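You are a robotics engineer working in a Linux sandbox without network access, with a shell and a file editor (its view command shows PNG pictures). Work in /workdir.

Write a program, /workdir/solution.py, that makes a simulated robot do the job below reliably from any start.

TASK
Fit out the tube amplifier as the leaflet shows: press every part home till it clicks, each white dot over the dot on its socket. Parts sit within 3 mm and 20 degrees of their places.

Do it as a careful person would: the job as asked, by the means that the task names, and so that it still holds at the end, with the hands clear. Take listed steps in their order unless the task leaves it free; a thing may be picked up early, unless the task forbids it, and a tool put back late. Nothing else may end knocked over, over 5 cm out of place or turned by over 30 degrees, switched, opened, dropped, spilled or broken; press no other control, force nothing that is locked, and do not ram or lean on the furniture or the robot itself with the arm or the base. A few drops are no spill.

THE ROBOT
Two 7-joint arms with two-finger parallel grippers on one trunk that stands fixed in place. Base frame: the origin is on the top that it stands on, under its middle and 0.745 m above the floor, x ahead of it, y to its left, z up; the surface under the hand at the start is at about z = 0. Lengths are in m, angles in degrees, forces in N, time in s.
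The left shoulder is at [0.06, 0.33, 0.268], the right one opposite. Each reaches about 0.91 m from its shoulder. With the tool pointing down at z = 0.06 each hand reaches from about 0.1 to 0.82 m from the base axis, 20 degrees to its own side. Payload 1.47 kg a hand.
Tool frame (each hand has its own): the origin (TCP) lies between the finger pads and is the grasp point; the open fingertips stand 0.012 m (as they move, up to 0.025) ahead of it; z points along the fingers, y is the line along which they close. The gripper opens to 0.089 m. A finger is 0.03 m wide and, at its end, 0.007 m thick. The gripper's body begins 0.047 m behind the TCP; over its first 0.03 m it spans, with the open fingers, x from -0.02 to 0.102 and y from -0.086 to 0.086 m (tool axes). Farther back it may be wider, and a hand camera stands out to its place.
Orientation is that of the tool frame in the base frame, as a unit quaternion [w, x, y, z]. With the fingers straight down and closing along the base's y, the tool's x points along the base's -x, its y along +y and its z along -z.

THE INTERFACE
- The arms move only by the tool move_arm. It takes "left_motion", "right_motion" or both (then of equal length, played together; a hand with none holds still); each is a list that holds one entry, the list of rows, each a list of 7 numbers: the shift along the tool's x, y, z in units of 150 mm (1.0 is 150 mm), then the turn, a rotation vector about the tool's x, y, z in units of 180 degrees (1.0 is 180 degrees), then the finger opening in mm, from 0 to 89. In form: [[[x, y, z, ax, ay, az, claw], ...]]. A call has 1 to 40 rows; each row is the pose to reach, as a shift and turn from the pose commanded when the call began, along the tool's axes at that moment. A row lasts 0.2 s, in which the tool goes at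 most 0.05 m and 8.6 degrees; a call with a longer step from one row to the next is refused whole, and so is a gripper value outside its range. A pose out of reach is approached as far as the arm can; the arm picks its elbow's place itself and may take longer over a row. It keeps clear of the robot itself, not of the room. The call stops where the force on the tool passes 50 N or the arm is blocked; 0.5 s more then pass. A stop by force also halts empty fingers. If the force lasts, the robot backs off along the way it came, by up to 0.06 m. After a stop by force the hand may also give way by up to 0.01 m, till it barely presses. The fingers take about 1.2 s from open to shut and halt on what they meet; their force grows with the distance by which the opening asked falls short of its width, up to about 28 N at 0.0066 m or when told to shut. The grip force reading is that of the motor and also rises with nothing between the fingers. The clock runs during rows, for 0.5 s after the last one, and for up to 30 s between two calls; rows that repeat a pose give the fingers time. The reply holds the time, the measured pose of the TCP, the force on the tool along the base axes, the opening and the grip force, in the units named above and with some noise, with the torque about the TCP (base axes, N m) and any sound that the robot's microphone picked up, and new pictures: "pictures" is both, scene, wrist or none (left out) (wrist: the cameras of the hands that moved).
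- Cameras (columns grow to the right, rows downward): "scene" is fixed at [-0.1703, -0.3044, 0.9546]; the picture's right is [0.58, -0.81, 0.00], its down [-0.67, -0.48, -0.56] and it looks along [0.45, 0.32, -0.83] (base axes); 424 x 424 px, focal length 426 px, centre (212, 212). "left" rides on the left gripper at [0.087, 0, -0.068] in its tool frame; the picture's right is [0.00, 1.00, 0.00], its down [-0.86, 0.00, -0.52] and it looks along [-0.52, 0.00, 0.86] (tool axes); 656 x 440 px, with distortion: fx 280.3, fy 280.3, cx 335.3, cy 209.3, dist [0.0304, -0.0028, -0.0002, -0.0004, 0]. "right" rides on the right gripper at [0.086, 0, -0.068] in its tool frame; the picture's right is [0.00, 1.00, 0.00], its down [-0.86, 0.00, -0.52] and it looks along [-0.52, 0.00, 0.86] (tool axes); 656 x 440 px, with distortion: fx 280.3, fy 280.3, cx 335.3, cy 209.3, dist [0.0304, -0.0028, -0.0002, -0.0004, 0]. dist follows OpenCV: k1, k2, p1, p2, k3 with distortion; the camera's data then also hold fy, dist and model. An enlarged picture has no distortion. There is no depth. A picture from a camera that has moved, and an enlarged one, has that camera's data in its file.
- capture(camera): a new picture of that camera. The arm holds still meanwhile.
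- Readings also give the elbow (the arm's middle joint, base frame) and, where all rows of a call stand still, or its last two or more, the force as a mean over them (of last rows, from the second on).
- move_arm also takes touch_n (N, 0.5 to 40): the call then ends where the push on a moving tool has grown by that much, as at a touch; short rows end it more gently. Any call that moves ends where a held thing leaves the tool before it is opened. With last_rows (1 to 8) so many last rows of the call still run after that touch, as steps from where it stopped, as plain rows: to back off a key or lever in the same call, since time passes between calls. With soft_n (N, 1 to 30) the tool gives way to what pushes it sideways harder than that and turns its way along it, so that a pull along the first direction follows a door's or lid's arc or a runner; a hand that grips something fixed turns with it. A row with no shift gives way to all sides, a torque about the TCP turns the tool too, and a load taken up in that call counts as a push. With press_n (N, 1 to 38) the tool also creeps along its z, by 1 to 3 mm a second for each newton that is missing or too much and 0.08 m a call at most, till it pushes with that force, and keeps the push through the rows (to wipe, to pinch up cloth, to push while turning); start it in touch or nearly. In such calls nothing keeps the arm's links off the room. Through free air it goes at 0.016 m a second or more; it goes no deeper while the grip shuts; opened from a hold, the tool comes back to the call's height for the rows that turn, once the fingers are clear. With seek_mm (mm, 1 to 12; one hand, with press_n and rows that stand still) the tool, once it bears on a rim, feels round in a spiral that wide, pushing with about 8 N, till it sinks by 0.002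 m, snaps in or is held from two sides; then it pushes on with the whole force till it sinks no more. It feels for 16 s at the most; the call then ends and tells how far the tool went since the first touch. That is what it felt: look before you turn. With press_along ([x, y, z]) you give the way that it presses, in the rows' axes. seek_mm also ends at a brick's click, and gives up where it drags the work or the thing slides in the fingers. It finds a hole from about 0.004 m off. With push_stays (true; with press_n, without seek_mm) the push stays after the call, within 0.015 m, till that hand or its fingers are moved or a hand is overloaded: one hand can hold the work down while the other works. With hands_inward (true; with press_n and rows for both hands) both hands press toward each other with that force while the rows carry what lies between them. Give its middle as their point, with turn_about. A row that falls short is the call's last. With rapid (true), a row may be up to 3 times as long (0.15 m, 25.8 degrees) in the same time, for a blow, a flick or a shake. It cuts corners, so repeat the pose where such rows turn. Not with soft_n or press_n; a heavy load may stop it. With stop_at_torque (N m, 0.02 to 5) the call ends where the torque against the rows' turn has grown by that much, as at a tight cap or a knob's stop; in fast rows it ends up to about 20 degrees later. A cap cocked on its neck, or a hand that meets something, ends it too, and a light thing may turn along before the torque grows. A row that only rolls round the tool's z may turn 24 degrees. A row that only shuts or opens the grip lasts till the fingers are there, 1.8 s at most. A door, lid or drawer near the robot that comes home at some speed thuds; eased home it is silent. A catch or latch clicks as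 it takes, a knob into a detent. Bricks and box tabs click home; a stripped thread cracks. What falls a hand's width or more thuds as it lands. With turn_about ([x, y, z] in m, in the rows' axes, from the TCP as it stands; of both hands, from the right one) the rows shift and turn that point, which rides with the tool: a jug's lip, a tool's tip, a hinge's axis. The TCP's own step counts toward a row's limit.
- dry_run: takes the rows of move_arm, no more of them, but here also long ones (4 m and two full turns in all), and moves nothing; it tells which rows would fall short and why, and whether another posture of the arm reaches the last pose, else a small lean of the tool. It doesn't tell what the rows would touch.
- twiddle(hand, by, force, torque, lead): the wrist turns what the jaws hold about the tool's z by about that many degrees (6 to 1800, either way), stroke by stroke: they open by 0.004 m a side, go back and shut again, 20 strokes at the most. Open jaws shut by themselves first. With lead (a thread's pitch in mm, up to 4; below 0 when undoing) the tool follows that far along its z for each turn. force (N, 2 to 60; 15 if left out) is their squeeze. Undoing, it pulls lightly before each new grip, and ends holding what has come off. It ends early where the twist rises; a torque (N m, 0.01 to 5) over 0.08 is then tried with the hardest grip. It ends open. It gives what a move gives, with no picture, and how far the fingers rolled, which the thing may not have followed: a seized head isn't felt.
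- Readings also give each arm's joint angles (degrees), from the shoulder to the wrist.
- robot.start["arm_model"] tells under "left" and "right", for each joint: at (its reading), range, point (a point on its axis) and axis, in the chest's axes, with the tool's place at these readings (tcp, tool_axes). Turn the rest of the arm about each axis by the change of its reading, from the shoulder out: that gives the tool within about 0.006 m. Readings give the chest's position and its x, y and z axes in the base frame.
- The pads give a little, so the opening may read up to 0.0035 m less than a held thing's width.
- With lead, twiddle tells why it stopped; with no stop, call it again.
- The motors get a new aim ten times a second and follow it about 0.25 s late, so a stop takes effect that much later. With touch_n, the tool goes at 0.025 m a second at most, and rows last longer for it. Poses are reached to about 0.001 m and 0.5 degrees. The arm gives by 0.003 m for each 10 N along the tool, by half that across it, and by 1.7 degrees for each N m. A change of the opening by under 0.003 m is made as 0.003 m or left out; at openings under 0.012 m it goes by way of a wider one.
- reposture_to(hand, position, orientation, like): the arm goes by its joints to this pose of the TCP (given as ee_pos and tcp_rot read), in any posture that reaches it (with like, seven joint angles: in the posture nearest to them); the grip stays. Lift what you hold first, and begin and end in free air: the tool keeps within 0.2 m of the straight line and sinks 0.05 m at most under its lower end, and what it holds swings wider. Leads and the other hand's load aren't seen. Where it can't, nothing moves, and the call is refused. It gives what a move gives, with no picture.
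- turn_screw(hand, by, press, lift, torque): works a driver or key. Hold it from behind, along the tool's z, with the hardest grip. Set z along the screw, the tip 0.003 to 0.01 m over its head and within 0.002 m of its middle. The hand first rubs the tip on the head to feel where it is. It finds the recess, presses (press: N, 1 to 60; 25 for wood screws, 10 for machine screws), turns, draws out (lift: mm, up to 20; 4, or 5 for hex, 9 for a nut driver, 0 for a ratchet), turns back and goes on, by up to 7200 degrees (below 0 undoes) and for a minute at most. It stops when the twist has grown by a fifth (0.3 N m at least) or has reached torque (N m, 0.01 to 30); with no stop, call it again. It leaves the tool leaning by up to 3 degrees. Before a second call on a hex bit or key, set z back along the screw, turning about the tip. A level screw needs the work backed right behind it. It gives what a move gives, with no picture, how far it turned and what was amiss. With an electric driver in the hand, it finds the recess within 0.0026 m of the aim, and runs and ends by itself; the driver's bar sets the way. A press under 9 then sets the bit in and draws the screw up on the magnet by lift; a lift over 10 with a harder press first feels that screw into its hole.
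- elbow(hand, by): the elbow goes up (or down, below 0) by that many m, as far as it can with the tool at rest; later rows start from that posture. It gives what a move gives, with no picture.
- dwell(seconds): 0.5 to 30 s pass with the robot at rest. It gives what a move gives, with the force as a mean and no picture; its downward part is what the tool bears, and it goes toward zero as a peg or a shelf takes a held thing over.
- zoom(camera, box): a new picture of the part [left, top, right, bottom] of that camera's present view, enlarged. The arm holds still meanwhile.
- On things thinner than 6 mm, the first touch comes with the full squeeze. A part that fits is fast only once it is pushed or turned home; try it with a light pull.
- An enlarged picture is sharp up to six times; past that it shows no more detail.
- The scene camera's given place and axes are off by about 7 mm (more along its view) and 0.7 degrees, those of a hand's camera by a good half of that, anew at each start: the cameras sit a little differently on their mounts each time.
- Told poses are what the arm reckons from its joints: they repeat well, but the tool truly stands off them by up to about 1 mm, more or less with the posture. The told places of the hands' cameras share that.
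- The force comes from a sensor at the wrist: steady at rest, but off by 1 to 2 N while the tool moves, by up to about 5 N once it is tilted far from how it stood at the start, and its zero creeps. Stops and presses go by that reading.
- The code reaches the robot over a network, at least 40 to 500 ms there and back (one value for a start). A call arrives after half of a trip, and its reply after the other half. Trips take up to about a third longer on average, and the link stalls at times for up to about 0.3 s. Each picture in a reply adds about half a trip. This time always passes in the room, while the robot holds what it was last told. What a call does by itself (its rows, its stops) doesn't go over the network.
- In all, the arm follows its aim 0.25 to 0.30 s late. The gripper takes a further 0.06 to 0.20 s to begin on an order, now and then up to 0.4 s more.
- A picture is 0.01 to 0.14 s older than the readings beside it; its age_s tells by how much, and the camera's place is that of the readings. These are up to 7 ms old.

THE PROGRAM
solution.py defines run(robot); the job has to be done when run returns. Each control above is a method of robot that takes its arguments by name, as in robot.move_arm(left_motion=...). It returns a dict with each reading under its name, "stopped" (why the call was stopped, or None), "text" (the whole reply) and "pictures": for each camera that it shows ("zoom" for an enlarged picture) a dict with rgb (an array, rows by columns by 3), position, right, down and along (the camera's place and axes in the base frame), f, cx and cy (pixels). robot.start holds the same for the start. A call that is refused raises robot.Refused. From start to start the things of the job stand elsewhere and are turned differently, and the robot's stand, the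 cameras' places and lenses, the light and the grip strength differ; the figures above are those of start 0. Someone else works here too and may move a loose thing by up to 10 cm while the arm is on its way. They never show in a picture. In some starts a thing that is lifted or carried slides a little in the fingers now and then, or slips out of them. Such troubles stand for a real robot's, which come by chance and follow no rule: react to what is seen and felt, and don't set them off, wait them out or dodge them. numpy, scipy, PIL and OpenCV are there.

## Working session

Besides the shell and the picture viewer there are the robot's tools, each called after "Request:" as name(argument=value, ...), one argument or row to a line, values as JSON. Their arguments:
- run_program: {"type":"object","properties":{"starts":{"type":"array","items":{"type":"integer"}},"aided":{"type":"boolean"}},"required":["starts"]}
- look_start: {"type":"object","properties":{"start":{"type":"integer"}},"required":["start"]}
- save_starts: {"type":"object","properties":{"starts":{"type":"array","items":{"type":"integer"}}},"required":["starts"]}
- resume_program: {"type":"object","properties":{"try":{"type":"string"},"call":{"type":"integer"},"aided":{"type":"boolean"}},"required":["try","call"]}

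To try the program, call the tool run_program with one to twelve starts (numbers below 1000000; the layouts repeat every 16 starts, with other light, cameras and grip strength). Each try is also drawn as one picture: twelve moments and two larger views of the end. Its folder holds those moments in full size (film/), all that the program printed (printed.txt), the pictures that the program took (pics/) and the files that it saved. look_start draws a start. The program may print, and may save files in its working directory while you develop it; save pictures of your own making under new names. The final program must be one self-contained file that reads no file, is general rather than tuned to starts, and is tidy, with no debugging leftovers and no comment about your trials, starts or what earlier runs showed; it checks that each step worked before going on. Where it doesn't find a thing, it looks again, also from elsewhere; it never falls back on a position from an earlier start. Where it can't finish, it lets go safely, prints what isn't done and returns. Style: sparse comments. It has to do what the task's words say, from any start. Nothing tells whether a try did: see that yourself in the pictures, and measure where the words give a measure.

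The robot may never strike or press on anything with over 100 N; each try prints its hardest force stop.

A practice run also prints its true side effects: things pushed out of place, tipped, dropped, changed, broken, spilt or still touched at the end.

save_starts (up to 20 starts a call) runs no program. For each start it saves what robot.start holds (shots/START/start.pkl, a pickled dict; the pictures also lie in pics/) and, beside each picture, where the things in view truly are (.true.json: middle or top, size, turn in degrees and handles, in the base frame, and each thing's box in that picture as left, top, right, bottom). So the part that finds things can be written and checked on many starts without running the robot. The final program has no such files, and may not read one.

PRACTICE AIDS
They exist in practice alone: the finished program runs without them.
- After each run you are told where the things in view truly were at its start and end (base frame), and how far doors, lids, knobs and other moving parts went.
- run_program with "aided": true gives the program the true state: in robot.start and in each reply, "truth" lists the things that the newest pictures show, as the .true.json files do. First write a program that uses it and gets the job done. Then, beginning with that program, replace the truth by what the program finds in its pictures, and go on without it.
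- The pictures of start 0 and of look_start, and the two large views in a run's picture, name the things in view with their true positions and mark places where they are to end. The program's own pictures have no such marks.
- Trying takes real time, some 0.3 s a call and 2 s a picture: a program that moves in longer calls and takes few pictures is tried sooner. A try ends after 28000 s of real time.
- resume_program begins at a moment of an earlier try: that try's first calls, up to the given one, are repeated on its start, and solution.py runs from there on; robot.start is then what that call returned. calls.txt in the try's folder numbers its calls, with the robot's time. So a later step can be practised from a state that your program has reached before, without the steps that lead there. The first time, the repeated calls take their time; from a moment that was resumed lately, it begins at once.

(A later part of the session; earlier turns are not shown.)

```bash
cd /workdir; cat src/a_base.py src/b_arm.py
```

```text
"""Fit out the tube amplifier: find the parts, stand them up between the two hands, press them home."""
import base64
import contextlib
import copy
import functools
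import itertools
import lzma
import re
from dataclasses import dataclass, field, replace

import cv2
import numpy as np
from scipy.linalg import block_diag
from scipy.spatial import ConvexHull
from scipy.spatial.transform import Rotation

X, Y, Z = np.eye(3)
DOWN = np.diag([-1.0, 1.0, -1.0])
OPEN = 0.089


class Setback(Exception):
    """A step did not work out; the caller looks again and retries."""


class Blocked(Setback):
    """A hand cannot get to where it was to go."""


class Moved(Setback):
    """Things are no longer where they were seen; the whole table has to be looked over."""


def unit(v):
    v = np.asarray(v, float)
    return v / max(np.linalg.norm(v), 1e-12)


def cross(a, b):
    return np.array([a[1] * b[2] - a[2] * b[1], a[2] * b[0] - a[0] * b[2], a[0] * b[1] - a[1] * b[0]])


def rodrigues(w):
    return cv2.Rodrigues(np.asarray(w, float))[0]


def rotvec(R):
    return Rotation.from_matrix(R).as_rotvec()


def turn(axis, degrees):
    return rodrigues(unit(axis) * np.radians(degrees))


def wrap(degrees):
    return (degrees + 180.0) % 360.0 - 180.0


def heading(v):
    return float(np.degrees(np.arctan2(v[1], v[0])))


def level(degrees):
    return np.array([np.cos(np.radians(degrees)), np.sin(np.radians(degrees)), 0.0])


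def angle(a, b):
    return float(np.degrees(np.arccos(np.clip(unit(a) @ unit(b), -1, 1))))


def swing(a, b):
    """Rotation vector of the shortest turn from direction a to direction b."""
    return unit(cross(a, b)) * np.radians(angle(a, b))


def frame(z, x):
    z = unit(z)
    x = unit(x - (x @ z) * z)
    return np.column_stack([x, cross(z, x), z])


def pointing_down(camera_side):
    return frame(-Z, level(camera_side))


@dataclass
class Pose:
    p: np.ndarray = field(default_factory=lambda: np.zeros(3))
    R: np.ndarray = field(default_factory=lambda: np.eye(3))

    def __matmul__(self, other):
        return Pose(self.p + self.R @ other.p, self.R @ other.R)

    def inverse(self):
        return Pose(-self.R.T @ self.p, self.R.T)

    def apply(self, points):
        return np.asarray(points) @ self.R.T + self.p

    def local(self, points):
        return (np.asarray(points) - self.p) @ self.R

    def shifted(self, by):
        return Pose(self.p + by, self.R)

    def advanced(self, by):
        return self.shifted(by * self.axis)

    def rolled(self, degrees):
        return Pose(self.p, self.R @ turn(Z, degrees))

    def gap(self, other):
        return np.linalg.norm(self.p - other.p), np.degrees(np.linalg.norm(rotvec(self.R.T @ other.R)))

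    def kinship(self, poses, distance, degrees):
        """About how many of the poses are much like this one."""
        return sum(np.exp(-(off / distance) ** 2 - (turned / degrees) ** 2) for off, turned in map(self.gap, poses))

    @property
    def axis(self):
        return self.R[:, 2]


# ---------------------------------------------------------------- arms

class Chain:
    """Kinematics of one arm."""

    STIFFNESS = np.array([1300, 1100, 750, 750, 500, 700, 700])  # N m per radian

    def __init__(self, model, chest):
        self.chest = chest
        self.at = np.radians(model["at"])
        self.low, self.high = np.radians(model["range"]).T
        self.points = np.array(model["point"])
        self.axes = np.array([unit(a) for a in model["axis"]])
        self.tool = Pose(np.array(model["tcp"]), np.array(model["tool_axes"]).T)
        self.shoulder = chest.apply(self.points[0])

    def forward(self, q):
        R, p = self.chest.R, self.chest.p
        points, axes = np.empty((7, 3)), np.empty((7, 3))
        for i in range(7):
            points[i], axes[i] = R @ self.points[i] + p, R @ self.axes[i]
            R = R @ rodrigues(self.axes[i] * (q[i] - self.at[i]))
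            p = points[i] - R @ self.points[i]
        return Pose(p, R) @ self.tool, points, axes

    def converge(self, q, goal, locked=None):
        """The joint angles near q that put the tool at the goal, or None."""
        for _ in range(25):
            tool, points, axes = self.forward(q)
            error = np.r_[goal.p - tool.p, 0.25 * cv2.Rodrigues(goal.R @ tool.R.T)[0].ravel()]
            if np.abs(error).max() < 0.001:
                return q
            J = np.vstack([np.cross(axes, tool.p - points).T, 0.25 * axes.T]) * (np.arange(7) != locked)
            move = J.T @ np.linalg.solve(J @ J.T + 1e-4 * np.eye(6), error)
            q = q + move * min(1.0, 0.4 / max(np.abs(move).max(), 1e-9))
        return None

    def solve(self, goal):
        """The posture that has the elbow on top, or as near that as the wrist's range allows."""
        q = np.radians([heading(goal.p - 0.25 * goal.axis - self.shoulder) * self.axes[0, 2], -10, 0, 100, 0, 90, 0])
        tool, _, axes = self.forward(q)
        q[6] = np.radians(heading(tool.R.T @ goal.R[:, 0])) * (axes[6] @ tool.axis)
        q = self.converge(q, goal, locked=2)
        if q is None:
            return None
        wrist = wrap(np.degrees(q[6]))
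        q[6] = np.radians(np.clip(wrist, -168, 168))
        return q if abs(wrist) <= 168 else self.converge(q, goal, locked=6)

    def follow(self, q, poses):
        """The posture at the end of a short path that starts from q."""
        for pose in poses:
            q = None if q is None else self.converge(q, pose)
        return q

    def yielding(self, q):
        """How far the tool shifts and turns for each newton that pushes it up."""
        tool, points, axes = self.forward(q)
        J = np.vstack([np.cross(axes, tool.p - points).T, axes.T])
        return np.split(J @ (J[2] / self.STIFFNESS), 2)

    def strain(self, q):
        """Grows as a joint nears its end, the elbow straightens or it swings aside."""
        if q is None:
            return np.inf
        room = np.degrees(np.minimum(q - self.low, self.high - q))
        room[3] = min(room[3] * 2, np.degrees(q[3]) - 20)
        cost = np.sum(np.clip(1 - room / 20, 0, None) ** 2) + q[2] ** 2 + (max(0, 70 - np.degrees(q[3])) / 25) ** 2
        return float(cost) if room.min() > 2 else np.inf


def between(a, b, stride=0.04, twist=8.0):
    """Evenly spaced poses that lead from a to b."""
    step = rotvec(a.R.T @ b.R)
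    count = int(np.ceil(max(np.linalg.norm(b.p - a.p) / stride, np.degrees(np.linalg.norm(step)) / twist, 1)))
    return [Pose(a.p + t * (b.p - a.p), a.R @ rodrigues(t * step)) for t in np.arange(1, count + 1) / count]


class View:
    """An undistorted picture with its camera."""

    def __init__(self, picture, hand=None, tool=None):
        self.hand, self.tool = hand, tool
        self.rgb = np.ascontiguousarray(picture["rgb"][:, :, :3])
        self.f = float(picture["f"])
        self.centre = np.array([picture["cx"], picture["cy"]], float) - 0.5
        if "dist" in picture:
            K = np.array([[self.f, 0, self.centre[0]], [0, picture.get("fy", self.f), self.centre[1]], [0, 0, 1]])
            plain = K.copy()
            plain[1, 1] = self.f
            maps = cv2.initUndistortRectifyMap(K, np.asarray(picture["dist"], float), None, plain,
                                               self.rgb.shape[1::-1], cv2.CV_32FC1)
            self.rgb = cv2.remap(self.rgb, *maps, cv2.INTER_CUBIC, borderMode=cv2.BORDER_REPLICATE)
        self.told = Pose(np.array(picture["position"], float),
                         frame(np.array(picture["along"]), np.array(picture["right"])))
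        self.pose = self.told
        self.size = np.array(self.rgb.shape[1::-1])

    def project(self, points):
        c = self.pose.local(points)
        return self.centre + self.f * c[..., :2] / np.maximum(c[..., 2:], 1e-3)

    def rays(self, pixels):
        d = (np.asarray(pixels, float) - self.centre) / self.f
        return np.concatenate([d, np.ones(d.shape[:-1] + (1,))], -1) @ self.pose.R.T

    def within(self, frame_):
        """The same picture with its camera given in another frame."""
        view = copy.copy(self)
        view.pose = frame_.inverse() @ self.pose
        return view

    def inside(self, pixels, margin=0):
        return np.all((pixels >= margin) & (pixels <= self.size - 1 - margin), -1)


class Ear:
    """Counts the clicks of parts going home. Where one pops loose, the place is kept till it has clicked again."""

    def __init__(self):
        self.clicks, self.pops = 0, []

    def listen(self, reply, place):
        for sound in re.findall("snap|click|pop", " ".join(re.findall("heard:.*", reply["text"]))):
            if sound == "pop":
                self.pops.append(place)
            elif self.pops:
                self.pops.pop()
            else:
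                self.clicks += 1


class Hand:
    """One arm with its gripper and camera."""

    def __init__(self, robot, name, ear):
        start = robot.start
        self.robot, self.name, self.ear = robot, name, ear
        self.side = 1 if name == "left" else -1
        self.chain = Chain(start["arm_model"][name],
                           Pose(np.array(start["chest position"]), np.array(start["chest axes"]).T))
        self.base = self.chain.shoulder * [1, 1, 0]
        self.asked, self.balked = OPEN, []
        self.read(start)
        self.aim = self.tool
        self.mount = self.tool.inverse() @ View(start["pictures"][name]).told
        self.trim = Pose()
        self.held = self.grip = None
        self.sure = False

    def read(self, reply):
        w, x, y, z = reply[self.name + "_tcp_rot"]
        self.tool = Pose(np.array(reply[self.name + "_ee_pos"], float), Rotation.from_quat([x, y, z, w]).as_matrix())
        self.q = np.radians(reply[self.name + "_joint angles"])
        self.force = np.array(reply[self.name + "_contact_force"], float)
        self.width = float(reply[self.name + "_grip_width"])
        self.ear.listen(reply, self.tool.p)

    def arrive(self, reply, goal):
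        """Take in the reply to a move and tell whether the goal was reached."""
        self.read(reply)
        (off, turned), load = self.tool.gap(goal), np.linalg.norm(self.force)
        arrived = not reply["stopped"] and off < 0.012 + 0.001 * load and turned < 3 + 0.1 * load
        self.aim = goal if arrived else self.tool
        if self.held and ("left the tool" in str(reply["stopped"]) or abs(self.width - self.grip.width) > 0.002):
            self.check_hold()
        return arrived

    def check_hold(self):
        held, self.held = self.held, None
        self.jaws(0)
        if self.width < 0.004:
            raise Moved(f"the {held.kind.name} slipped out of the fingers")
        self.held, self.grip.width = held, self.width

    def move(self, goal, opening=None, stride=0.03, **options):
        """One straight move; tells whether it got to the goal."""
        poses = between(self.aim, goal, max(stride, self.aim.gap(goal)[0] / 38))
        steps = [self.aim.inverse() @ pose for pose in poses + [goal] * (len(poses) > 1)]
        self.asked = self.asked if opening is None else float(np.clip(opening, 0, OPEN))
        rows = [[*map(float, step.p / 0.15), *map(float, rotvec(step.R) / np.pi), 1000 * self.asked] for step in steps]
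        return self.arrive(self.robot.move_arm(**{self.name + "_motion": [rows]}, **options), goal)

    def go(self, goal, opening=None):
        if not self.move(goal, opening) or self.tool.gap(goal)[0] > 0.004:
            self.aim = self.tool
            raise Blocked(f"the {self.name} hand stopped short")

    def feel(self, goal, force, stride=0.002):
        """Move straight to the goal or till the push grows by force; tells whether something was met."""
        return not self.move(goal, stride=stride, touch_n=force)

    def bear(self, goal):
        """Creep straight down or up to the goal, and give the resistance after each step.

        The arm yields sideways under load, so it aims beside the goal by as much. It also follows a guide a little."""
        rest, (shift, tip), load, guided = self.force, self.chain.yielding(self.q), np.zeros(3), np.zeros(3)
        way = np.sign(goal.p[2] - self.tool.p[2])
        for _ in range(45):
            coming = load[2] - 3 * way * (abs(load[2]) > 2)
            aim = goal.p + guided - coming * shift
            moved = self.move(Pose(np.r_[aim[:2], self.aim.p[2] + 0.002 * way], rodrigues(-coming * tip) @ goal.R))
            load = self.force - rest
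            guided = np.clip(guided + 0.0002 * (load - np.clip(load, -0.7, 0.7)), -0.0015, 0.0015)
            yield -way * load[2]
            if not moved or way * (self.tool.p[2] - goal.p[2]) > 0:
                return

    def ease(self):
        """Take the load off without stirring."""
        self.move(self.tool)

    def jaws(self, opening):
        self.move(self.aim, opening)

    def let_go(self, play, away):
        self.held = None
        self.jaws(self.width + play)
        self.move(self.aim.shifted(away), stride=0.015)

    def swing_to(self, goal, posture):
        """Go by the joints; tells whether the robot accepted the way."""
        x, y, z, w = Rotation.from_matrix(goal.R).as_quat().tolist()
        try:
            reply = self.robot.reposture_to(hand=self.name, position=goal.p.tolist(), orientation=[w, x, y, z],
                                            like=np.degrees(posture).tolist())
        except self.robot.Refused:
            return False
        if not self.arrive(reply, goal):
            raise Blocked(f"the {self.name} hand stopped on its way")
        return True

    def roll_to(self, wrist):
        """Turn the last joint alone to that angle."""
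        posture = np.r_[self.q[:6], np.radians(wrist)]
        tool, _, axes = self.chain.forward(self.q)
        if not self.swing_to(self.aim.rolled((wrist - np.degrees(self.q[6])) * (axes[6] @ tool.axis)), posture):
            raise Blocked(f"the {self.name} hand cannot roll here")

    def crowding(self, pose):
        """The cost of having the wrist or the camera near the other arm's shoulder."""
        spine = pose.apply([[0, 0, -0.06], [0, 0, -0.18], [0, 0, -0.3], [0.065, 0, -0.08]])
        room = np.linalg.norm((spine - self.base * [1, -1, 1])[:, :2], axis=1).min()
        return 5 * (max(0, 0.21 - room) / 0.08) ** 2 if room > 0.12 else np.inf

    def effort(self, *poses):
        """The cost of going to the first pose and on through the others."""
        q = self.chain.solve(poses[0])
        if q is None:
            return np.inf
        return np.abs(q - self.q).max() / 8 + max(self.chain.strain(self.chain.follow(q, [pose])) + self.crowding(pose)
                                                  + 3 * pose.kinship(self.balked, 0.05, 15) for pose in poses)

    def stretch(self, point):
        """The cost of working at that point from above; 8 where the hand cannot."""
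        way = (point - self.base)[:2]
        pose = Pose(point, pointing_down(heading(point - self.base * [1, -1, 1])))
        strain = self.chain.strain(self.chain.solve(Pose(point, pointing_down(heading(way)))))
        return min(8.0, strain + self.crowding(pose) + 2 * max(0, np.linalg.norm(way) - 0.45))

    def camera_at(self, eye, target, side):
        """Tool pose that puts the camera at eye, on the given side of the tool, with target clear of the fingers."""
        sight = frame(target - eye, cross(Z, -level(side)))
        return Pose(np.asarray(eye, float), sight @ turn(X, -12)) @ self.mount.inverse()

    def capture(self):
        reply = self.robot.capture(camera=self.name)
        self.ear.listen(reply, self.tool.p)
        view = View(reply["pictures"][self.name], self.name, self.tool)
        view.pose = view.told @ self.trim
        return study(view)
```

```bash
cd /workdir; cat src/c_shapes.py; cat src/f_bench.py
```

```text
# ---------------------------------------------------------------- shapes

ROOM, BOARD, RACK, DECK, COIL, SHEET, SOCKET, FINGER = range(8)


def lathe(profile, sides=32):
    around = np.linspace(0, 2 * np.pi, sides, endpoint=False)
    return np.array([[r * np.cos(a), r * np.sin(a), s] for s, r in profile for a in around])


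class Turned:
    """A round body made of convex pieces, each a list of (height over the foot, radius) in mm."""

    def __init__(self, label, *pieces, at=(0, 0)):
        self.label, self.at = label, np.array([*at, 0.0])
        pieces = [np.array(piece, float) / 1000 for piece in pieces]
        self.meshes = [lathe(piece) + self.at for piece in pieces]
        self.profile = np.vstack(pieces)
        self.length, self.radius = self.profile.max(0)
        self.corners = self.at + list(itertools.product(*[(-self.radius, self.radius)] * 2, self.profile[[0, -1], 0]))

    def radius_at(self, s):
        return np.interp(s, *self.profile.T)

    def distance(self, points):
        s, r = points[..., 2], np.hypot(points[..., 0] - self.at[0], points[..., 1] - self.at[1])
        radial, axial = r - self.radius_at(s), np.maximum(self.profile[0, 0] - s, s - self.length)
        return np.hypot(np.maximum(radial, 0), np.maximum(axial, 0)) + np.minimum(np.maximum(radial, axial), 0)


class Box:
    def __init__(self, label, middle, half, R=np.eye(3)):
        self.label, self.pose, self.half = label, Pose(np.array(middle, float), R), np.array(half, float)
        self.corners = self.pose.apply(np.array(list(itertools.product((-1, 1), repeat=3))) * self.half)
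        self.meshes = [self.corners]

    def distance(self, points):
        d = np.abs(self.pose.local(points)) - self.half
        return np.linalg.norm(np.maximum(d, 0), axis=-1) + np.minimum(d.max(-1), 0)


class Hull:
    def __init__(self, corners):
        self.label, self.corners = ROOM, np.array(corners, float)
        self.planes = np.unique(ConvexHull(self.corners).equations.round(6), axis=0)

    def distance(self, points):
        return (points @ self.planes[:, :3].T + self.planes[:, 3]).max(-1)


class Kind(Turned):
    """A sort of part. Gripped from above, the fingertips come down to `reach`; from the side, to one of `waists`.
    Its foot starts down from the height `hover`, reaches its socket at `rim` and ends at `home`.
    It finds the mouth from `play` away, slips in under a push of `probe`, and is pushed with up to `firm` while held."""

    def __init__(self, label, name, *pieces, reach, hover=0.08, rim=0.054, home=0.046, play=0.0016, probe=4.5,
                 firm=34, waists=(), dot=None):
        super().__init__(label, *pieces)
        self.name, self.reach, self.waists, self.dot = name, reach, waists, dot
        self.hover, self.rim, self.home, self.play, self.probe, self.firm = hover, rim, home, play, probe, firm
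        self.pins = self.meshes[0][:, 2].max() if len(pieces) > 1 else 0.0
        heights = np.linspace(0, self.length, 20)
        self.surface = lathe(zip(heights, self.radius_at(heights)), 16)


RECTIFIER = Kind(8, "rectifier tube", [(0, 9.3), (10, 9.3)], [(10, 15.5), (28, 15.5)],
                 [(28, 14), (60, 19), (65, 19.4), (70, 19), (89, 12.3)], [(89, 12.3), (100, 10.5), (106, 3.5)],
                 reach=0.057, waists=(0.024, 0.016, 0.034), dot=0.0217)
POWER = Kind(9, "power tube", [(0, 9.3), (10, 9.3)], [(10, 15.5), (30, 15.5)],
             [(30, 14.2), (83, 14.2), (89, 11.7), (93, 7.2), (95, 2)],
             reach=0.060, waists=(0.024, 0.016, 0.032, 0.048), dot=0.023)
CAPACITOR = Kind(10, "capacitor", [(0, 9.3), (10, 9.3)], [(10, 15.5), (22, 16), (69.5, 16), (71, 14.5)],
                 reach=0.050, probe=10, waists=(0.028, 0.020, 0.012, 0.036), dot=0.0155)
SMALL = Kind(11, "small tube", [(0, 6.7), (8.5, 6.7)], [(8.5, 9.3), (10, 10.4), (45.5, 10.4), (53, 5.5), (57, 1)],
             reach=0.031, home=0.0485, play=0.00095, waists=(0.012, 0.007, 0.017))
SHIELD = Kind(12, "shield", [(0, 14), (62, 14), (64, 12)], reach=0.040, hover=0.125, rim=0.056, home=0.0455,
              play=0.00065, probe=3, firm=5, waists=(0.020, 0.012, 0.004, 0.028))
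KNOB = Kind(13, "knob", [(0, 12.3), (14, 12.3), (17, 10.5)], reach=0.003, rim=0.0585, home=0.0485, play=0.0007)
JEWEL = Kind(14, "pilot jewel", [(0, 9.5), (10, 9.5), (15, 7.3), (18, 4)], reach=0.003, rim=0.057, home=0.0485,
             play=0.00095)
KINDS = [RECTIFIER, POWER, CAPACITOR, SMALL, SHIELD, KNOB, JEWEL]

OCTAL = [(x, 0.008) for x in (0, 0.056, -0.056, 0.108, -0.108)] + [(0.110, -0.044), (-0.110, -0.044)]
NOVAL = [(x, -0.040) for x in (0, 0.055, -0.055)]
SHAFTS = [(x, -0.082) for x in (0, 0.055, -0.055)]
LAMP = [(0.110, -0.085)]

CHASSIS = ([Box(DECK, [0, 0, 0.021], [0.135, 0.105, 0.021])]
           + [Turned(SOCKET, [(42, 17), (54, 17)], at=at) for at in OCTAL]
           + [Turned(SOCKET, [(42, 11.3), (54, 11.3)], at=at) for at in NOVAL]
           + [Turned(SOCKET, [(42, 6.4), (45, 6.4)], [(45, 3), (58, 3)], at=at) for at in SHAFTS]
           + [Turned(SOCKET, [(42, 9), (45, 9)], [(45, 5), (54, 5)], at=at) for at in LAMP]
           + [Box(COIL, [x, 0.072, 0.042 + high], [wide, 0.028, high])
              for x, wide, high in ((-0.091, 0.031, 0.029), (0, 0.038, 0.038), (0.091, 0.031, 0.029))])
PLANK = Box(BOARD, [0, 0, 0.005], [0.135, 0.14, 0.005])
TUBE_BOARD = [PLANK, Box(RACK, [0, 0.085, 0.016], [0.124, 0.023, 0.006]), Box(RACK, [0, 0, 0.016], [0.11, 0.023, 0.006])]
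SMALL_BOARD = [PLANK, Box(RACK, [0, 0.085, 0.016], [0.105, 0.018, 0.006])]
PEDESTAL = [Turned(ROOM, [(0, 63), (11, 63), (12, 50), (130, 50), (150, 63), (600, 63)])]
MAST = [Turned(ROOM, [(0, 45), (30, 45)]), Box(ROOM, [-0.054, 0, 0.08], [0.066, 0.03, 0.08]),
        Box(ROOM, [-0.058, 0, 0.35], [0.033, 0.025, 0.35])]
LEAN = turn(X, -28)
LEAFLET = [Box(SHEET, np.array([0, -0.0965, 0]) + LEAN @ [0, 0.001, 0.15], [0.21, 0.001, 0.15], LEAN)]
LEAFLET.append(Hull([*LEAFLET[0].corners, [-0.21, 0.0965, 0], [0.21, 0.0965, 0]]))
LEAFLET_FOOT = [Box(SHEET, [0, -0.0765, 0], [0.215, 0.02, 0.002])]


def fingertip(opening):
    """How far the fingertips stand ahead of the TCP; they swing on links."""
    return np.sqrt(0.055 ** 2 - (opening / 2 - 0.009) ** 2) - 0.030


def gripper(opening):
    """Eight-cornered pieces in the tool frame: four for each finger, then body, wrist, plug and camera."""
    def link(half, *corners):
        return np.array([[x, y, z] for x in (-half, half) for y, z in corners])

    def block(*faces):
        return np.array([[x, y, z] for z, back, front, half in faces for x in (back, front) for y in (-half, half)])

    h, t = opening / 2, fingertip(opening)
    knuckle = (0.035, -0.091) + np.array([[1.05, 0.42], [-0.42, 1.05]]) @ (h - 0.009, t + 0.030)
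    finger = [link(0.015, (h, t), (h + 0.007, t), (h, t - 0.039), (h + 0.007, t - 0.039)),
              link(0.008, (h + 0.007, t - 0.008), (h + 0.0135, t - 0.008), (h + 0.007, t - 0.039), (h + 0.0135, t - 0.039)),
              link(0.014, (h + 0.003, t - 0.039), (h + 0.014, t - 0.039), (h + 0.003, t - 0.052), (h + 0.031, t - 0.052)),
              link(0.012, (h + 0.003, t - 0.052), knuckle, (0.014, -0.076), (0.047, -0.098))]
    return finger + [piece * [1, -1, 1] for piece in finger] + [
        block((-0.047, -0.022, 0.022, 0.036), (-0.1, -0.037, 0.037, 0.052)),
        block((-0.1, -0.037, 0.037, 0.052), (-0.27, -0.048, 0.048, 0.048)),
        block((-0.08, -0.056, -0.03, 0.014), (-0.12, -0.056, -0.03, 0.014)),
        block((-0.056, 0.06, 0.102, 0.023), (-0.105, 0.06, 0.102, 0.023))]


def along(foot, axis):
    axis = unit(axis)
    return Pose(np.asarray(foot, float), frame(axis, X if abs(axis[0]) < 0.8 else Y))


def outline(meshes, pose, view, spacing=3.0):
    """Points on the silhouette of a union of convex meshes, in its own frame, with outward picture normals."""
    hulls = []
    for mesh in meshes:
        pixels = view.project(pose.apply(mesh))
        order = cv2.convexHull(pixels.astype(np.float32), clockwise=False, returnPoints=False).ravel()
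        hulls.append((mesh[order], pixels[order]))
    points, normals = [], []
    for i, (corners, pixels) in enumerate(hulls):
        edges = np.roll(pixels, -1, 0) - pixels
        lengths = np.linalg.norm(edges, axis=1) + 1e-9
        ends = np.cumsum(lengths)
        marks = np.arange(spacing / 2, ends[-1], max(spacing, ends[-1] / 150))
        k = np.searchsorted(ends, marks)
        t = 1 - (ends[k] - marks) / lengths[k]
        at = pixels[k] + t[:, None] * edges[k]
        free = view.inside(at, 2)
        for j, (_, other) in enumerate(hulls):
            if j != i:
                side = np.roll(other, -1, 0) - other
                side = side / (np.linalg.norm(side, axis=1, keepdims=True) + 1e-9)
                d = at[:, None] - other
                free &= (d[..., 0] * side[:, 1] - d[..., 1] * side[:, 0]).max(1) > 1.0
        points.append((corners[k] + t[:, None] * (np.roll(corners, -1, 0) - corners)[k])[free])
        normals.append((edges[k, ::-1] * [1, -1] / lengths[k, None])[free])
    return np.vstack(points), np.vstack(normals)


def sample(image, pixels):
    flat = pixels.reshape(-1, 2).astype(np.float32)
    pad = -len(flat) % 256
    grid = np.vstack([flat, np.zeros((pad + 256, 2), np.float32)]).reshape(-1, 256, 2)
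    values = cv2.remap(image, grid, None, cv2.INTER_LINEAR, borderMode=cv2.BORDER_REPLICATE)
    return values.reshape((-1,) + image.shape[2:])[:len(flat)].reshape(pixels.shape[:-1] + image.shape[2:])


# ---------------------------------------------------------------- the bench

@dataclass(eq=False)
class Seat:
    kind: Kind
    at: tuple
    filled: bool = False
    pressed: bool = False
    clicked: bool = False
    tries: int = 0
    hand: Hand = None  # the hand that filled it
    grip: Grip = None  # and how that hand stood to the part


class Bench:
    """What is known of the table and the things on it."""

    def __init__(self, hands):
        self.stand = [Thing(PEDESTAL, Pose(hand.base)) for hand in hands] + [Thing(MAST, Pose())]
        self.fixtures, self.loose = [], []
        order = ((RECTIFIER, OCTAL[:1]), (POWER, OCTAL[1:5]), (CAPACITOR, OCTAL[5:]), (SMALL, NOVAL), (SHIELD, NOVAL),
                 (KNOB, SHAFTS), (JEWEL, LAMP))
        self.seats = [Seat(kind, at) for kind, places in order for at in places]

    @property
    def chassis(self):
        return self.fixtures[0]

    def home(self, seat):
        """The pose of a part that is pressed home; its x, the side of the dot, faces the front."""
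        return self.chassis.pose @ Pose(np.array([*seat.at, seat.kind.home]), frame(Z, -Y))

    def fitted(self):
        return [Thing([seat.kind], self.home(seat)) for seat in self.seats if seat.filled]

    def things(self):
        return self.stand + self.fixtures + self.fitted() + self.loose

    def vacant(self, kind):
        """The empty seats for that kind; a shield's only once its tube is in."""
        waiting = [seat.at for seat in self.seats if kind is SHIELD and seat.kind is SMALL and not seat.filled]
        return [seat for seat in self.seats if seat.kind is kind and not seat.filled and seat.at not in waiting]

    def unpressed(self):
        return [seat for seat in self.seats if seat.filled and not seat.pressed]

    def on_chassis(self, part):
        return bool(self.chassis.distance(part.middle * [1, 1, 0] + Z * 0.02) < 0 and part.middle[2] > 0.045)

    def parts_in(self, views, expected=()):
        """The loose parts that the pictures bear out."""
        fitted, parts = self.fitted(), []
        found = [part for part in find_parts(views) + [replace(part) for part in expected]
                 if not any(other.distance(part.middle) < 0.004 for other in fitted)]
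        found = [part if part.kind.waists else squat_lie(part, views) for part in found]
        for part in found:
            plain = unhidden([part.middle, *part.ends], views)
            fit([part], plain, (10, 8, 5))
            if sense(part, plain) < 0:
                part.invert()
            self.rest(part)
            fit([part], plain, (5, 3, 3))
            self.rest(part)
        for part in sorted(found, key=lambda part: -part.matched * part.support):
            if (part.support > 0.5 and part.matched > 25 and -0.006 < self.gap_under(part) < 0.015
                    and all(other.distance(part.middle) > 0.003 for other in parts + fitted)):
                parts.append(part)
        return parts

    def ground(self, points, sunk=0.0):
        """The height of what lies under each point; racks count as lower by sunk."""
        ground = np.zeros(len(points))
        for thing in self.fixtures[:3] + self.fitted():
            for shape in thing.shapes:
                heights = thing.pose.apply(shape.corners)[:, 2]
                over = shape.distance(thing.pose.local(points * [1, 1, 0] + Z * heights.mean())) < -0.0025
                ground[over] = np.maximum(ground[over], heights.max() - sunk * (shape.label == RACK))
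        return ground

    def gap_under(self, part):
        """How far the part seems to be above what could bear it. The pins of a standing tube go into a rack."""
        points = part.pose.apply(part.kind.surface)
        return (points[:, 2] - self.ground(points, part.kind.pins * (part.tilt < 1))).min()

    def rest(self, part):
        """A part that seems about upright, or about to touch down, is so, for it could not rest otherwise."""
        even = np.ptp(self.ground(part.middle + lathe([(0, part.kind.radius + 0.008)]))) == 0
        if part.tilt < (45 if even else 20):
            part.nudge(np.r_[0, 0, 0, swing(part.pose.axis, Z)])
            part.bond = RESTING
        gap = self.gap_under(part)
        if -0.009 < gap < 0.007:
            part.pose = part.pose.shifted(-Z * gap)

    def update(self, views, spot):
        """Take in close pictures of a spot: parts around it that came, went or moved."""
        def around(parts, radius=0.15):
            return [part for part in parts if np.linalg.norm((part.middle - spot)[:2]) < radius]

        fresh = around(self.parts_in(views, around(self.loose)))
        gone = around(self.loose, 0.01) + [old for old in around(self.loose)
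                                           if likeness(old.kind, old.middle[None], old.pose.axis[None], views)[0] < -0.3]
        self.loose = fresh + [old for old in self.loose
                              if old not in gone and all(old.distance(part.middle) > 0.003 for part in fresh)]

    def floors(self):
        """A test for footprints: the height of the table or board under one that is level and bare, else None."""
        clutter = Clutter(self.things(), table=-1)
        corners = np.vstack([thing.pose.apply(thing.shapes[0].corners) for thing in self.fixtures])
        surely_table = ConvexHull(corners[corners[:, 2] < 0.02, :2]).equations

        def floor(points):
            for height in (2 * PLANK.half[2], 0.0):
                above, below = (clutter.distances(points * [1, 1, 0] + Z * (height + d), 0.01) for d in (0.009, -0.002))
                borne = below.max() < 0 if height else np.max(points[:, :2] @ surely_table[:, :2].T + surely_table[:, 2]) < 0
                if borne and above.min() > 0.008:
                    return height
            return None

        return floor
```

```bash
cd /workdir; cat src/d_sight.py
```

```text
# ---------------------------------------------------------------- sight

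class Net:
    """A small U-Net. For every second pixel it gives the odds of each label, the way to the middle of the part
    that shows there, and how far up that part it is (-1 at the foot, 1 at the top)."""

    def __init__(self):
        data, self.layers = lzma.decompress(base64.b85decode("".join(WEIGHTS.split()))), []
        while data:
            taps, fed, made = data[:3]
            numbers = np.frombuffer(data, np.float32, 1 + made, 3)
            weights = np.frombuffer(data, np.int8, taps * fed * made, 3 + numbers.nbytes)
            self.layers.append((weights.reshape(taps, fed, made).astype(np.float32) * numbers[0], numbers[1:]))
            data = data[3 + numbers.nbytes + weights.nbytes:]

    @staticmethod
    def convolve(x, layer):
        (weights, bias), (high, wide, deep) = layer, x.shape
        if len(weights) == 1:
            return (x.reshape(-1, deep) @ weights[0] + bias).reshape(high, wide, -1)
        flat = np.pad(x, ((1, 2), (1, 1), (0, 0))).reshape(-1, deep)
        y = np.tile(bias, (high * (wide + 2), 1))
        for first in range(0, len(y), 512):
            block = y[first:first + 512]
            for tap, w in enumerate(weights):
                at = first + tap // 3 * (wide + 2) + tap % 3
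                block += flat[at:at + len(block)] @ w
        return y.reshape(high, wide + 2, -1)[:, :wide]

    def __call__(self, rgb):
        high, wide = rgb.shape[:2]
        x = np.pad(np.sqrt(rgb.astype(np.float32)) / 4 - np.float32(2.6),
                   ((0, -high % 32), (0, -wide % 32), (0, 0)), "reflect")
        layers, skips = iter(self.layers), []
        for depth in (1, 1, 2, 1, 1):
            h, w = x.shape[0] // 2, x.shape[1] // 2
            x = x.reshape(h, 2, w, 2, -1).transpose(0, 2, 1, 3, 4).reshape(h, w, -1)
            x = np.maximum(self.convolve(x, next(layers)), 0)
            for _ in range(depth):
                x = np.maximum(x + self.convolve(x, next(layers)), 0)
            skips.append(x)
        for skip in skips[-2::-1]:
            x = np.maximum(skip + self.convolve(x, next(layers)).repeat(2, 0).repeat(2, 1), 0)
            x = np.maximum(x + self.convolve(x, next(layers)), 0)
        out = self.convolve(x, next(layers))[:high // 2, :wide // 2]
        odds = np.exp(np.maximum(out[..., :-3] - out[..., :-3].max(-1, keepdims=True), -30))
        return odds / odds.sum(-1, keepdims=True), 16 * out[..., -3:-1], np.clip(out[..., -1], -1, 1)


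@dataclass(eq=False)
class Spot:
    """A part as it shows in one picture."""
    view: View
    odds: np.ndarray
    middle: np.ndarray
    worth: float


@functools.lru_cache(None)
def network():
    return Net()


def study(view):
    """Label the picture and gather the pixels that point to the same middle into spots."""
    odds, ways, heights = network()(view.rgb)
    view.odds, view.spots = np.round(255 * np.dstack([odds, heights / 2 + 0.5])).astype(np.uint8), []
    rows, columns = np.nonzero(odds[..., FINGER + 1:].sum(-1) > 0.6)
    pixels = 2 * np.c_[columns, rows] + 0.5
    middles = np.clip(pixels + ways[rows, columns], 0, view.size - 1)
    cells, votes = tuple((middles[:, ::-1] // 2).astype(int).T), np.zeros(odds.shape[:2], np.float32)
    np.add.at(votes, cells, 1)
    groups = cv2.connectedComponents(np.uint8(cv2.GaussianBlur(votes, (0, 0), 1.5) > 0.9))[1][cells]
    for group in np.unique(groups[groups > 0]):
        mine = groups == group
        worth = min(1.0, mine.sum() / 50) * (1 if view.inside(pixels[mine], 3).all() else 0.4)
        view.spots.append(Spot(view, odds[rows[mine], columns[mine], FINGER + 1:].mean(0), middles[mine].mean(0), worth))
    return view


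def odds_at(view, pixels):
    return sample(view.odds, (pixels - 0.5) / 2) / np.float32(255)


FREE, RESTING, PINCHED = "free", "resting", "pinched"


@dataclass(eq=False)
class Thing:
    """Shapes at a pose. Fixtures only slide and turn on the table. A part is free to lie any way, rests at a known
    tilt, or is pinched between the pads about as its pose in the tool frame says."""
    shapes: list
    pose: Pose
    keyed: bool = False  # its x is known to point at its dot
    bond: str = FREE
    matched: int = 0
    seen: int = 0
    misfit: float = 0.0

    @property
    def kind(self):
        return self.shapes[0] if isinstance(self.shapes[0], Kind) else None

    @property
    def middle(self):
        return self.pose.apply(Z * self.kind.length / 2) if self.kind else self.pose.p

    @property
    def ends(self):
        return self.pose.apply([[0, 0, 0], [0, 0, self.kind.length]])

    @property
    def support(self):
        return self.matched / (self.seen + 1)

    @property
    def merit(self):
        return self.matched * self.support ** 2

    @property
    def tilt(self):
        return angle(self.pose.axis, Z)

    def distance(self, points):
        return np.min([shape.distance(self.pose.local(points)) for shape in self.shapes], 0)

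    def freedom(self):
        """The shifts and turns about its middle that a fit may make, each scaled by how far it may be off."""
        if not self.kind:
            return np.eye(6)[:, [0, 1, 5]] * [0.005, 0.005, 0.03]
        if self.bond != PINCHED:
            return block_diag(0.005 * np.eye(3), 0.25 * (self.pose.R[:, :2] if self.bond == FREE else Z[:, None]))
        turns = np.array([unit(cross(self.pose.axis, Y)) * 0.012, Y * 0.018])
        shifts = [self.pose.axis * 0.003, Y * 0.0002, turns[0] * 0.035]
        return np.block([[np.array(shifts), np.zeros((3, 3))], [np.cross(turns, self.middle - Z * 0.012), turns]]).T

    def invert(self):
        self.pose = along(self.ends[1], -self.pose.axis)

    def nudge(self, twist):
        R, middle = rodrigues(twist[3:]), self.middle
        self.pose = Pose(middle + twist[:3] + R @ (self.pose.p - middle), R @ self.pose.R)


def meeting(origins, directions):
    """The point nearest to all the given rays."""
    across = np.array([np.eye(3) - np.outer(unit(d), unit(d)) for d in directions])
    return np.linalg.solve(across.sum(0) + 1e-9 * np.eye(3), np.einsum("nij,nj->i", across, origins))


def find_parts(views):
    """Parts that show in at least two of the pictures."""
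    spots = [spot for view in views for spot in view.spots]
    if not spots:
        return []
    eyes = np.array([spot.view.pose.p for spot in spots])
    rays = np.array([unit(spot.view.rays(spot.middle)) for spot in spots])
    odds = np.array([spot.odds for spot in spots])
    owner = np.array([views.index(spot.view) for spot in spots])
    worth = np.array([spot.worth for spot in spots])
    alike, guesses = odds @ odds.T > 0.15, []
    for i, j in zip(*np.nonzero(np.triu(alike) & (owner[:, None] != owner) & (rays @ rays.T < 0.99))):
        point = meeting(eyes[[i, j]], rays[[i, j]])
        miss = np.linalg.norm(np.cross(point - eyes, rays), axis=1)
        if max(miss[i], miss[j]) < 0.01 and -0.03 < point[2] < 0.15:
            guesses.append(worth * (alike[i] & alike[j]) * np.clip(1 - (miss / 0.016) ** 2, 0, None))
    parts, guesses = [], np.array(guesses).reshape(-1, len(spots))
    while len(guesses) and guesses.sum(1).max() > 0.8:
        votes = guesses[guesses.sum(1).argmax()].copy()
        guesses[:, votes > 0] = 0
        group = [max(np.nonzero(owner == k)[0], key=votes.__getitem__) for k in set(owner[votes > 0])]
        if len(group) > 1:
            parts.append(part_from([spots[i] for i in group], votes[group]))
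    return parts


def likeness(kind, middles, axes, views):
    """How well a part at each of these places would explain the pictures; 1 for a perfect side view."""
    heights = np.linspace(0.05, 0.95, 10) * kind.length
    radii, total = kind.radius_at(heights), 0.0
    for view in views:
        toward = view.pose.p - middles
        facing = np.sum(toward * axes, 1, keepdims=True) / np.linalg.norm(toward, axis=-1, keepdims=True)
        aside = np.cross(axes, toward + 1e-6)
        aside /= np.linalg.norm(aside, axis=1, keepdims=True)
        front = np.cross(aside, axes)
        flank = [(s, r * (np.sqrt(1 - k * k) * front + k * aside)) for s, r in zip(heights, radii) for k in (-0.7, 0, 0.7)]
        end = np.where(facing > 0, kind.length, 0), np.where(facing > 0, radii[-1], radii[0])
        face = [(end[0], 0.6 * end[1] * way) for way in (front, -front, aside, -aside)]
        up = np.array([s / kind.length + 0 * facing for s, _ in flank + face])
        pixels = view.project(middles + (up - 0.5) * kind.length * axes + np.array([out for _, out in flank + face]))
        area = np.array([np.sqrt(np.abs(1 - facing[:, 0] ** 2)) / 30] * 30
                        + [np.abs(facing[:, 0]) * kind.radius * 0.4 / kind.length] * 4)
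        odds = odds_at(view, pixels)
        match = odds[..., FINGER + 1:-1].sum(-1) * 0.3 + odds[..., kind.label] * 0.7
        score = match * (1 - np.abs(odds[..., -1] - up[..., 0])) - odds[..., :DECK].sum(-1)
        total = total + np.sum(score * area * view.inside(pixels), 0)
    return total / len(views)


def unhidden(points, views):
    """The pictures in which the leaflet hides none of the points, if there are two of them."""
    plain = [view for view in views if view.inside(view.project(points[0]))
             and odds_at(view, view.project(points))[:, SHEET].max() < 0.5]
    return plain if len(plain) > 1 else views


def part_from(spots, weights):
    """The kind and lie of part that best explains the spots."""
    middle = meeting([spot.view.pose.p for spot in spots], [spot.view.rays(spot.middle) for spot in spots])
    views = unhidden(middle + lathe([(0, 0), (0, 0.015)], 4), [spots[i].view for i in np.argsort(-weights)])[:5]
    kind = KINDS[int(np.argmax(weights @ [spot.odds for spot in spots]))]
    rise = np.linspace(-1, 1, 500)
    axes = np.array([np.sqrt(1 - z * z) * level(137.508 * i) + z * Z for i, z in enumerate(rise)])
    axis = axes[likeness(kind, middle + 0 * axes, axes, views).argmax()]
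    depth = unit(sum(unit(view.pose.p - middle) for view in views))
    middles = np.array([middle + slide * kind.length * axis + nearer * depth
                        for slide in np.linspace(-0.3, 0.3, 13) for nearer in np.linspace(-0.018, 0.018, 7)])
    middle = middles[likeness(kind, middles, axis + 0 * middles, views).argmax()]
    return centred(kind, middle, axis)


def centred(kind, middle, axis, bond=FREE):
    return Thing([kind], along(middle - axis * kind.length / 2, axis), bond=bond)


def squat_lie(part, views):
    """A squat part plainly shows one end to the sky, or else it lies on its side, as suits its outline best."""
    kind, middle = part.kind, part.middle
    views = sorted((view for view in views if view.inside(view.project(middle), 10)),
                   key=lambda view: np.linalg.norm(view.pose.p - middle))[:4] or views
    axes = np.array([Z, -Z] + [level(way) for way in range(0, 360, 30)])
    scores = likeness(kind, middle + 0 * axes, axes, views)
    if scores[:2].max() > 1.3 * scores[2:].max():
        return part if angle(part.pose.axis, axes[scores.argmax()]) < 50 else centred(kind, middle, axes[scores.argmax()])
    guesses = [centred(kind, middle, axis, RESTING) for axis in axes[2:8]]
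    fit(guesses, views, (6, 5, 4, 3))
    return min(guesses, key=lambda guess: guess.misfit / (guess.seen + 1))


def sense(part, views):
    """How much better the part explains the pictures than it would the other way round."""
    this, other = likeness(part.kind, np.array([part.middle] * 2), np.outer([1, -1], part.pose.axis), views)
    return (this - other) * len(views)


def edges(thing, view, reach):
    """Outline points, their picture normals, how far off the labels change there, and how many points find no edge."""
    found, missed = [], 0
    steps = np.arange(-reach, reach + 0.5)
    for shape in thing.shapes:
        corners = view.pose.local(thing.pose.apply(shape.corners))
        if shape.label in (ROOM, COIL) or corners[:, 2].min() < 0.02:
            continue
        pixels = view.centre + view.f * corners[:, :2] / corners[:, 2:]
        if np.any(pixels.max(0) < 0) or np.any(pixels.min(0) > view.size):
            continue
        points, normals = outline(shape.meshes, thing.pose, view)
        points = thing.pose.apply(points)
        odds = odds_at(view, view.project(points)[:, None] + steps[:, None] * normals[:, None])
        own, ground = odds[..., shape.label], odds[..., :FINGER if thing.kind else min(shape.label, COIL)].sum(-1)
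        lead, plain = own - ground, own + ground > 0.6
        crossing = (lead[:, :-1] > 0) & (lead[:, 1:] <= 0) & plain[:, :-1] & plain[:, 1:]
        offs = np.where(crossing, steps[:-1] + lead[:, :-1] / np.maximum(-np.diff(lead), 1e-6), np.inf)
        off = offs[np.arange(len(offs)), np.abs(offs).argmin(1)]
        missed += np.sum(plain.all(1) & (np.abs(off) > 2.5))
        found.append(np.c_[points, normals, off][np.isfinite(off)])
    found = np.vstack(found + [np.zeros((0, 6))])
    return found[:, :3], found[:, 3:5], found[:, 5], missed


def fit(things, views, reaches=(8, 5, 3, 3), slack=None):
    """Move the things till their outlines lie on the labels' edges.

    With slack (shift, turn) each hand's camera may also move on its mount; those moves are returned."""
    hands = sorted({view.hand for view in views}) if slack else []
    trims, loose = {hand: Pose() for hand in hands}, np.repeat(slack or (0, 0), 3)
    starts = np.cumsum([0] + [thing.freedom().shape[1] for thing in things] + [6] * len(hands))
    moved = np.zeros(starts[-1])
    for reach in reaches:
        H, g = np.eye(len(moved)), -moved
        for k, thing in enumerate(things):
            thing.matched = thing.seen = thing.misfit = 0
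            for view in views:
                points, normals, off, missed = edges(thing, view, reach)
                thing.matched += np.sum(np.abs(off) <= 2.5)
                thing.seen += np.sum(np.abs(off) <= 2.5) + missed
                thing.misfit += np.sum(np.minimum(off ** 2, 9)) + 9 * missed
                c = view.pose.local(points)
                slope = view.f / c[:, 2:] * np.c_[normals, -np.sum(normals * c[:, :2], 1) / c[:, 2]]
                pull = slope @ view.pose.R.T
                J = np.c_[pull, np.cross(points - thing.middle, pull)] @ thing.freedom()
                at = np.arange(starts[k], starts[k + 1])
                if slack:
                    J = np.c_[J, -np.c_[slope, np.cross(c, slope)] * loose]
                    at = np.r_[at, starts[len(things) + hands.index(view.hand)] + np.arange(6)]
                weight = (0.5 if thing.kind else 0.2) / (1 + (off / (0.4 * reach)) ** 2)
                H[np.ix_(at, at)] += J.T @ (weight[:, None] * J)
                g[at] += J.T @ (weight * off)
        step = np.linalg.solve(H, g)
        moved += step
        steps = np.split(step, starts[1:-1])
        for thing, mine in zip(things, steps):
            thing.nudge(thing.freedom() @ mine)
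        for hand, mine in zip(hands, steps[len(things):]):
            change = Pose(mine[:3] * loose[:3], rodrigues(mine[3:] * loose[3:]))
            trims[hand] = trims[hand] @ change
            for view in views:
                view.pose = view.pose @ change if view.hand == hand else view.pose
    return trims


def locate(shapes, views, yaws, taken=()):
    """The pose at which a plan of the shapes best matches the labels, laid out on the table."""
    cell = 0.005
    grid = np.stack(np.meshgrid(np.arange(0, 0.8, cell), np.arange(-0.75, 0.85, cell), [0.0]), -1)[:, :, 0]
    free = np.ones(grid.shape[:2], bool)
    for thing in taken:
        free &= thing.shapes[0].distance(thing.pose.local(grid + Z * 0.005)) > 0
    labels = sorted({shape.label for shape in shapes} - {ROOM})
    maps = []
    for label in labels:
        height = np.median([shape.corners[:, 2].max() for shape in shapes if shape.label == label])
        total, count = np.zeros((2,) + grid.shape[:2], np.float32)
        for view in views:
            pixels = view.project(grid + Z * height)
            seen = view.inside(pixels) & free
            odds = odds_at(view, pixels[seen])
            total[seen] += odds[:, label]
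            count[seen] += odds[:, :FINGER].sum(1)
        maps.append(total / (count + 0.3))
    best = -np.inf, None
    for yaw in yaws:
        R, plan = turn(Z, yaw), np.zeros((97, 97), np.uint8)
        for shape in shapes:
            hull = cv2.convexHull((((np.vstack(shape.meshes) @ R.T)[:, :2] / cell + 48) * 16).astype(np.int32))
            cv2.fillConvexPoly(plan, hull, shape.label, shift=4)
        around = cv2.dilate(plan, np.ones((9, 9), np.uint8)) > 0
        score = sum(cv2.filter2D(odds, -1, np.float32((plan == label) - 0.5 * (around & (plan != label))),
                                 borderType=cv2.BORDER_CONSTANT) for label, odds in zip(labels, maps))
        _, most, _, (column, row) = cv2.minMaxLoc(score)
        if most > best[0]:
            best = most, Pose(grid[row, column], R)
    return best[1]


def best_of(things, views):
    fit(things, views, (14, 8, 5))
    return max(things, key=lambda thing: thing.merit)


def refind(held, views):
    """The part as it now sits in the fingers: much as it was taken, unless it has plainly swung or slid.

    The views are trued up on it."""
    slides = [np.array([x, 0, z]) for x, z in itertools.product(np.arange(-0.024, 0.025, 0.004), repeat=2)]
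    swung = [Pose(R=turn(Y, degrees)) @ held.pose for degrees in range(-60, 61, 6)]
    poses = [pose.shifted(slide) for pose in swung for slide in slides]
    feet, axes = np.array([(pose.p, pose.axis) for pose in poses]).swapaxes(0, 1)
    best = likeness(held.kind, feet + axes * held.kind.length / 2, axes, views).argmax()
    stayed, slid = replace(held, bond=PINCHED), replace(held, pose=poses[best], bond=FREE)
    fit([slid], views, (10, 8))
    slid.bond = PINCHED
    for guess in stayed, slid:
        fit([guess], [copy.copy(view) for view in views], (8, 5, 3), slack=(0.0006, 0.0015))
    found = slid if slid.merit > 1.4 * stayed.merit + 10 else stayed
    if sense(found, views) < -0.25:
        found.invert()
    fit([found], views, (5, 3, 3), slack=(0.0006, 0.0015))
    return found


def find_fixtures(views):
    """The chassis, the two boards and the leaflet."""
    found = [Thing(CHASSIS, locate(CHASSIS, views, range(0, 360, 5)))]
    for _ in range(2):
        plank = locate([PLANK], views, range(0, 90, 5), found)
        found.append(best_of([Thing(board, plank.rolled(90 * quarter))
                              for board in (TUBE_BOARD, SMALL_BOARD) for quarter in range(4)], views))
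    foot = locate(LEAFLET_FOOT, views, range(-130, -49, 4))
    found.append(best_of([Thing(LEAFLET, foot @ Pose(X * shift)) for shift in np.arange(-0.2, 0.21, 0.025)], views))
    return found


def find_dot(part, views):
    """The turn about the part's axis at which its white dot lies, and how clearly it shows.

    Glare comes in stripes and keeps its place while the part rolls; the dot is round and shows whenever it faces us."""
    bearings, marks = np.arange(0, 360, 3), []
    outward = np.array([level(bearing) for bearing in bearings])
    band = part.pose.apply(np.array([0.0155 * outward + Z * (part.kind.dot + 0.0008 * row) for row in range(-15, 16)]))
    for view in views:
        toward = view.pose.p - band[15]
        facing = np.sum(outward @ part.pose.R.T * toward, 1) / np.linalg.norm(toward, axis=1)
        white = cv2.blur(np.tile(sample(view.rgb, view.project(band)).min(-1), 3).astype(np.float32), (5, 5))
        around = [np.roll(white, step, (0, 1)) / 2 + np.roll(white, np.negative(step), (0, 1)) / 2
                  for step in ((7, 0), (5, 5), (0, 7), (-5, 5))]
        mark = (white - np.max(around, 0))[9:22, len(bearings):-len(bearings)].max(0)
        marks.append(np.where(facing > 0.4, mark, np.nan))
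    score = np.nan_to_num(np.fmin.reduce(marks))
    off = np.abs(wrap(bearings - bearings[score.argmax()]))
    weights = np.clip(score - 0.4 * score.max(), 0, None) * (off < 20)
    return heading(weights @ outward), score.max() - max(score[off > 25].max(), 0)
```

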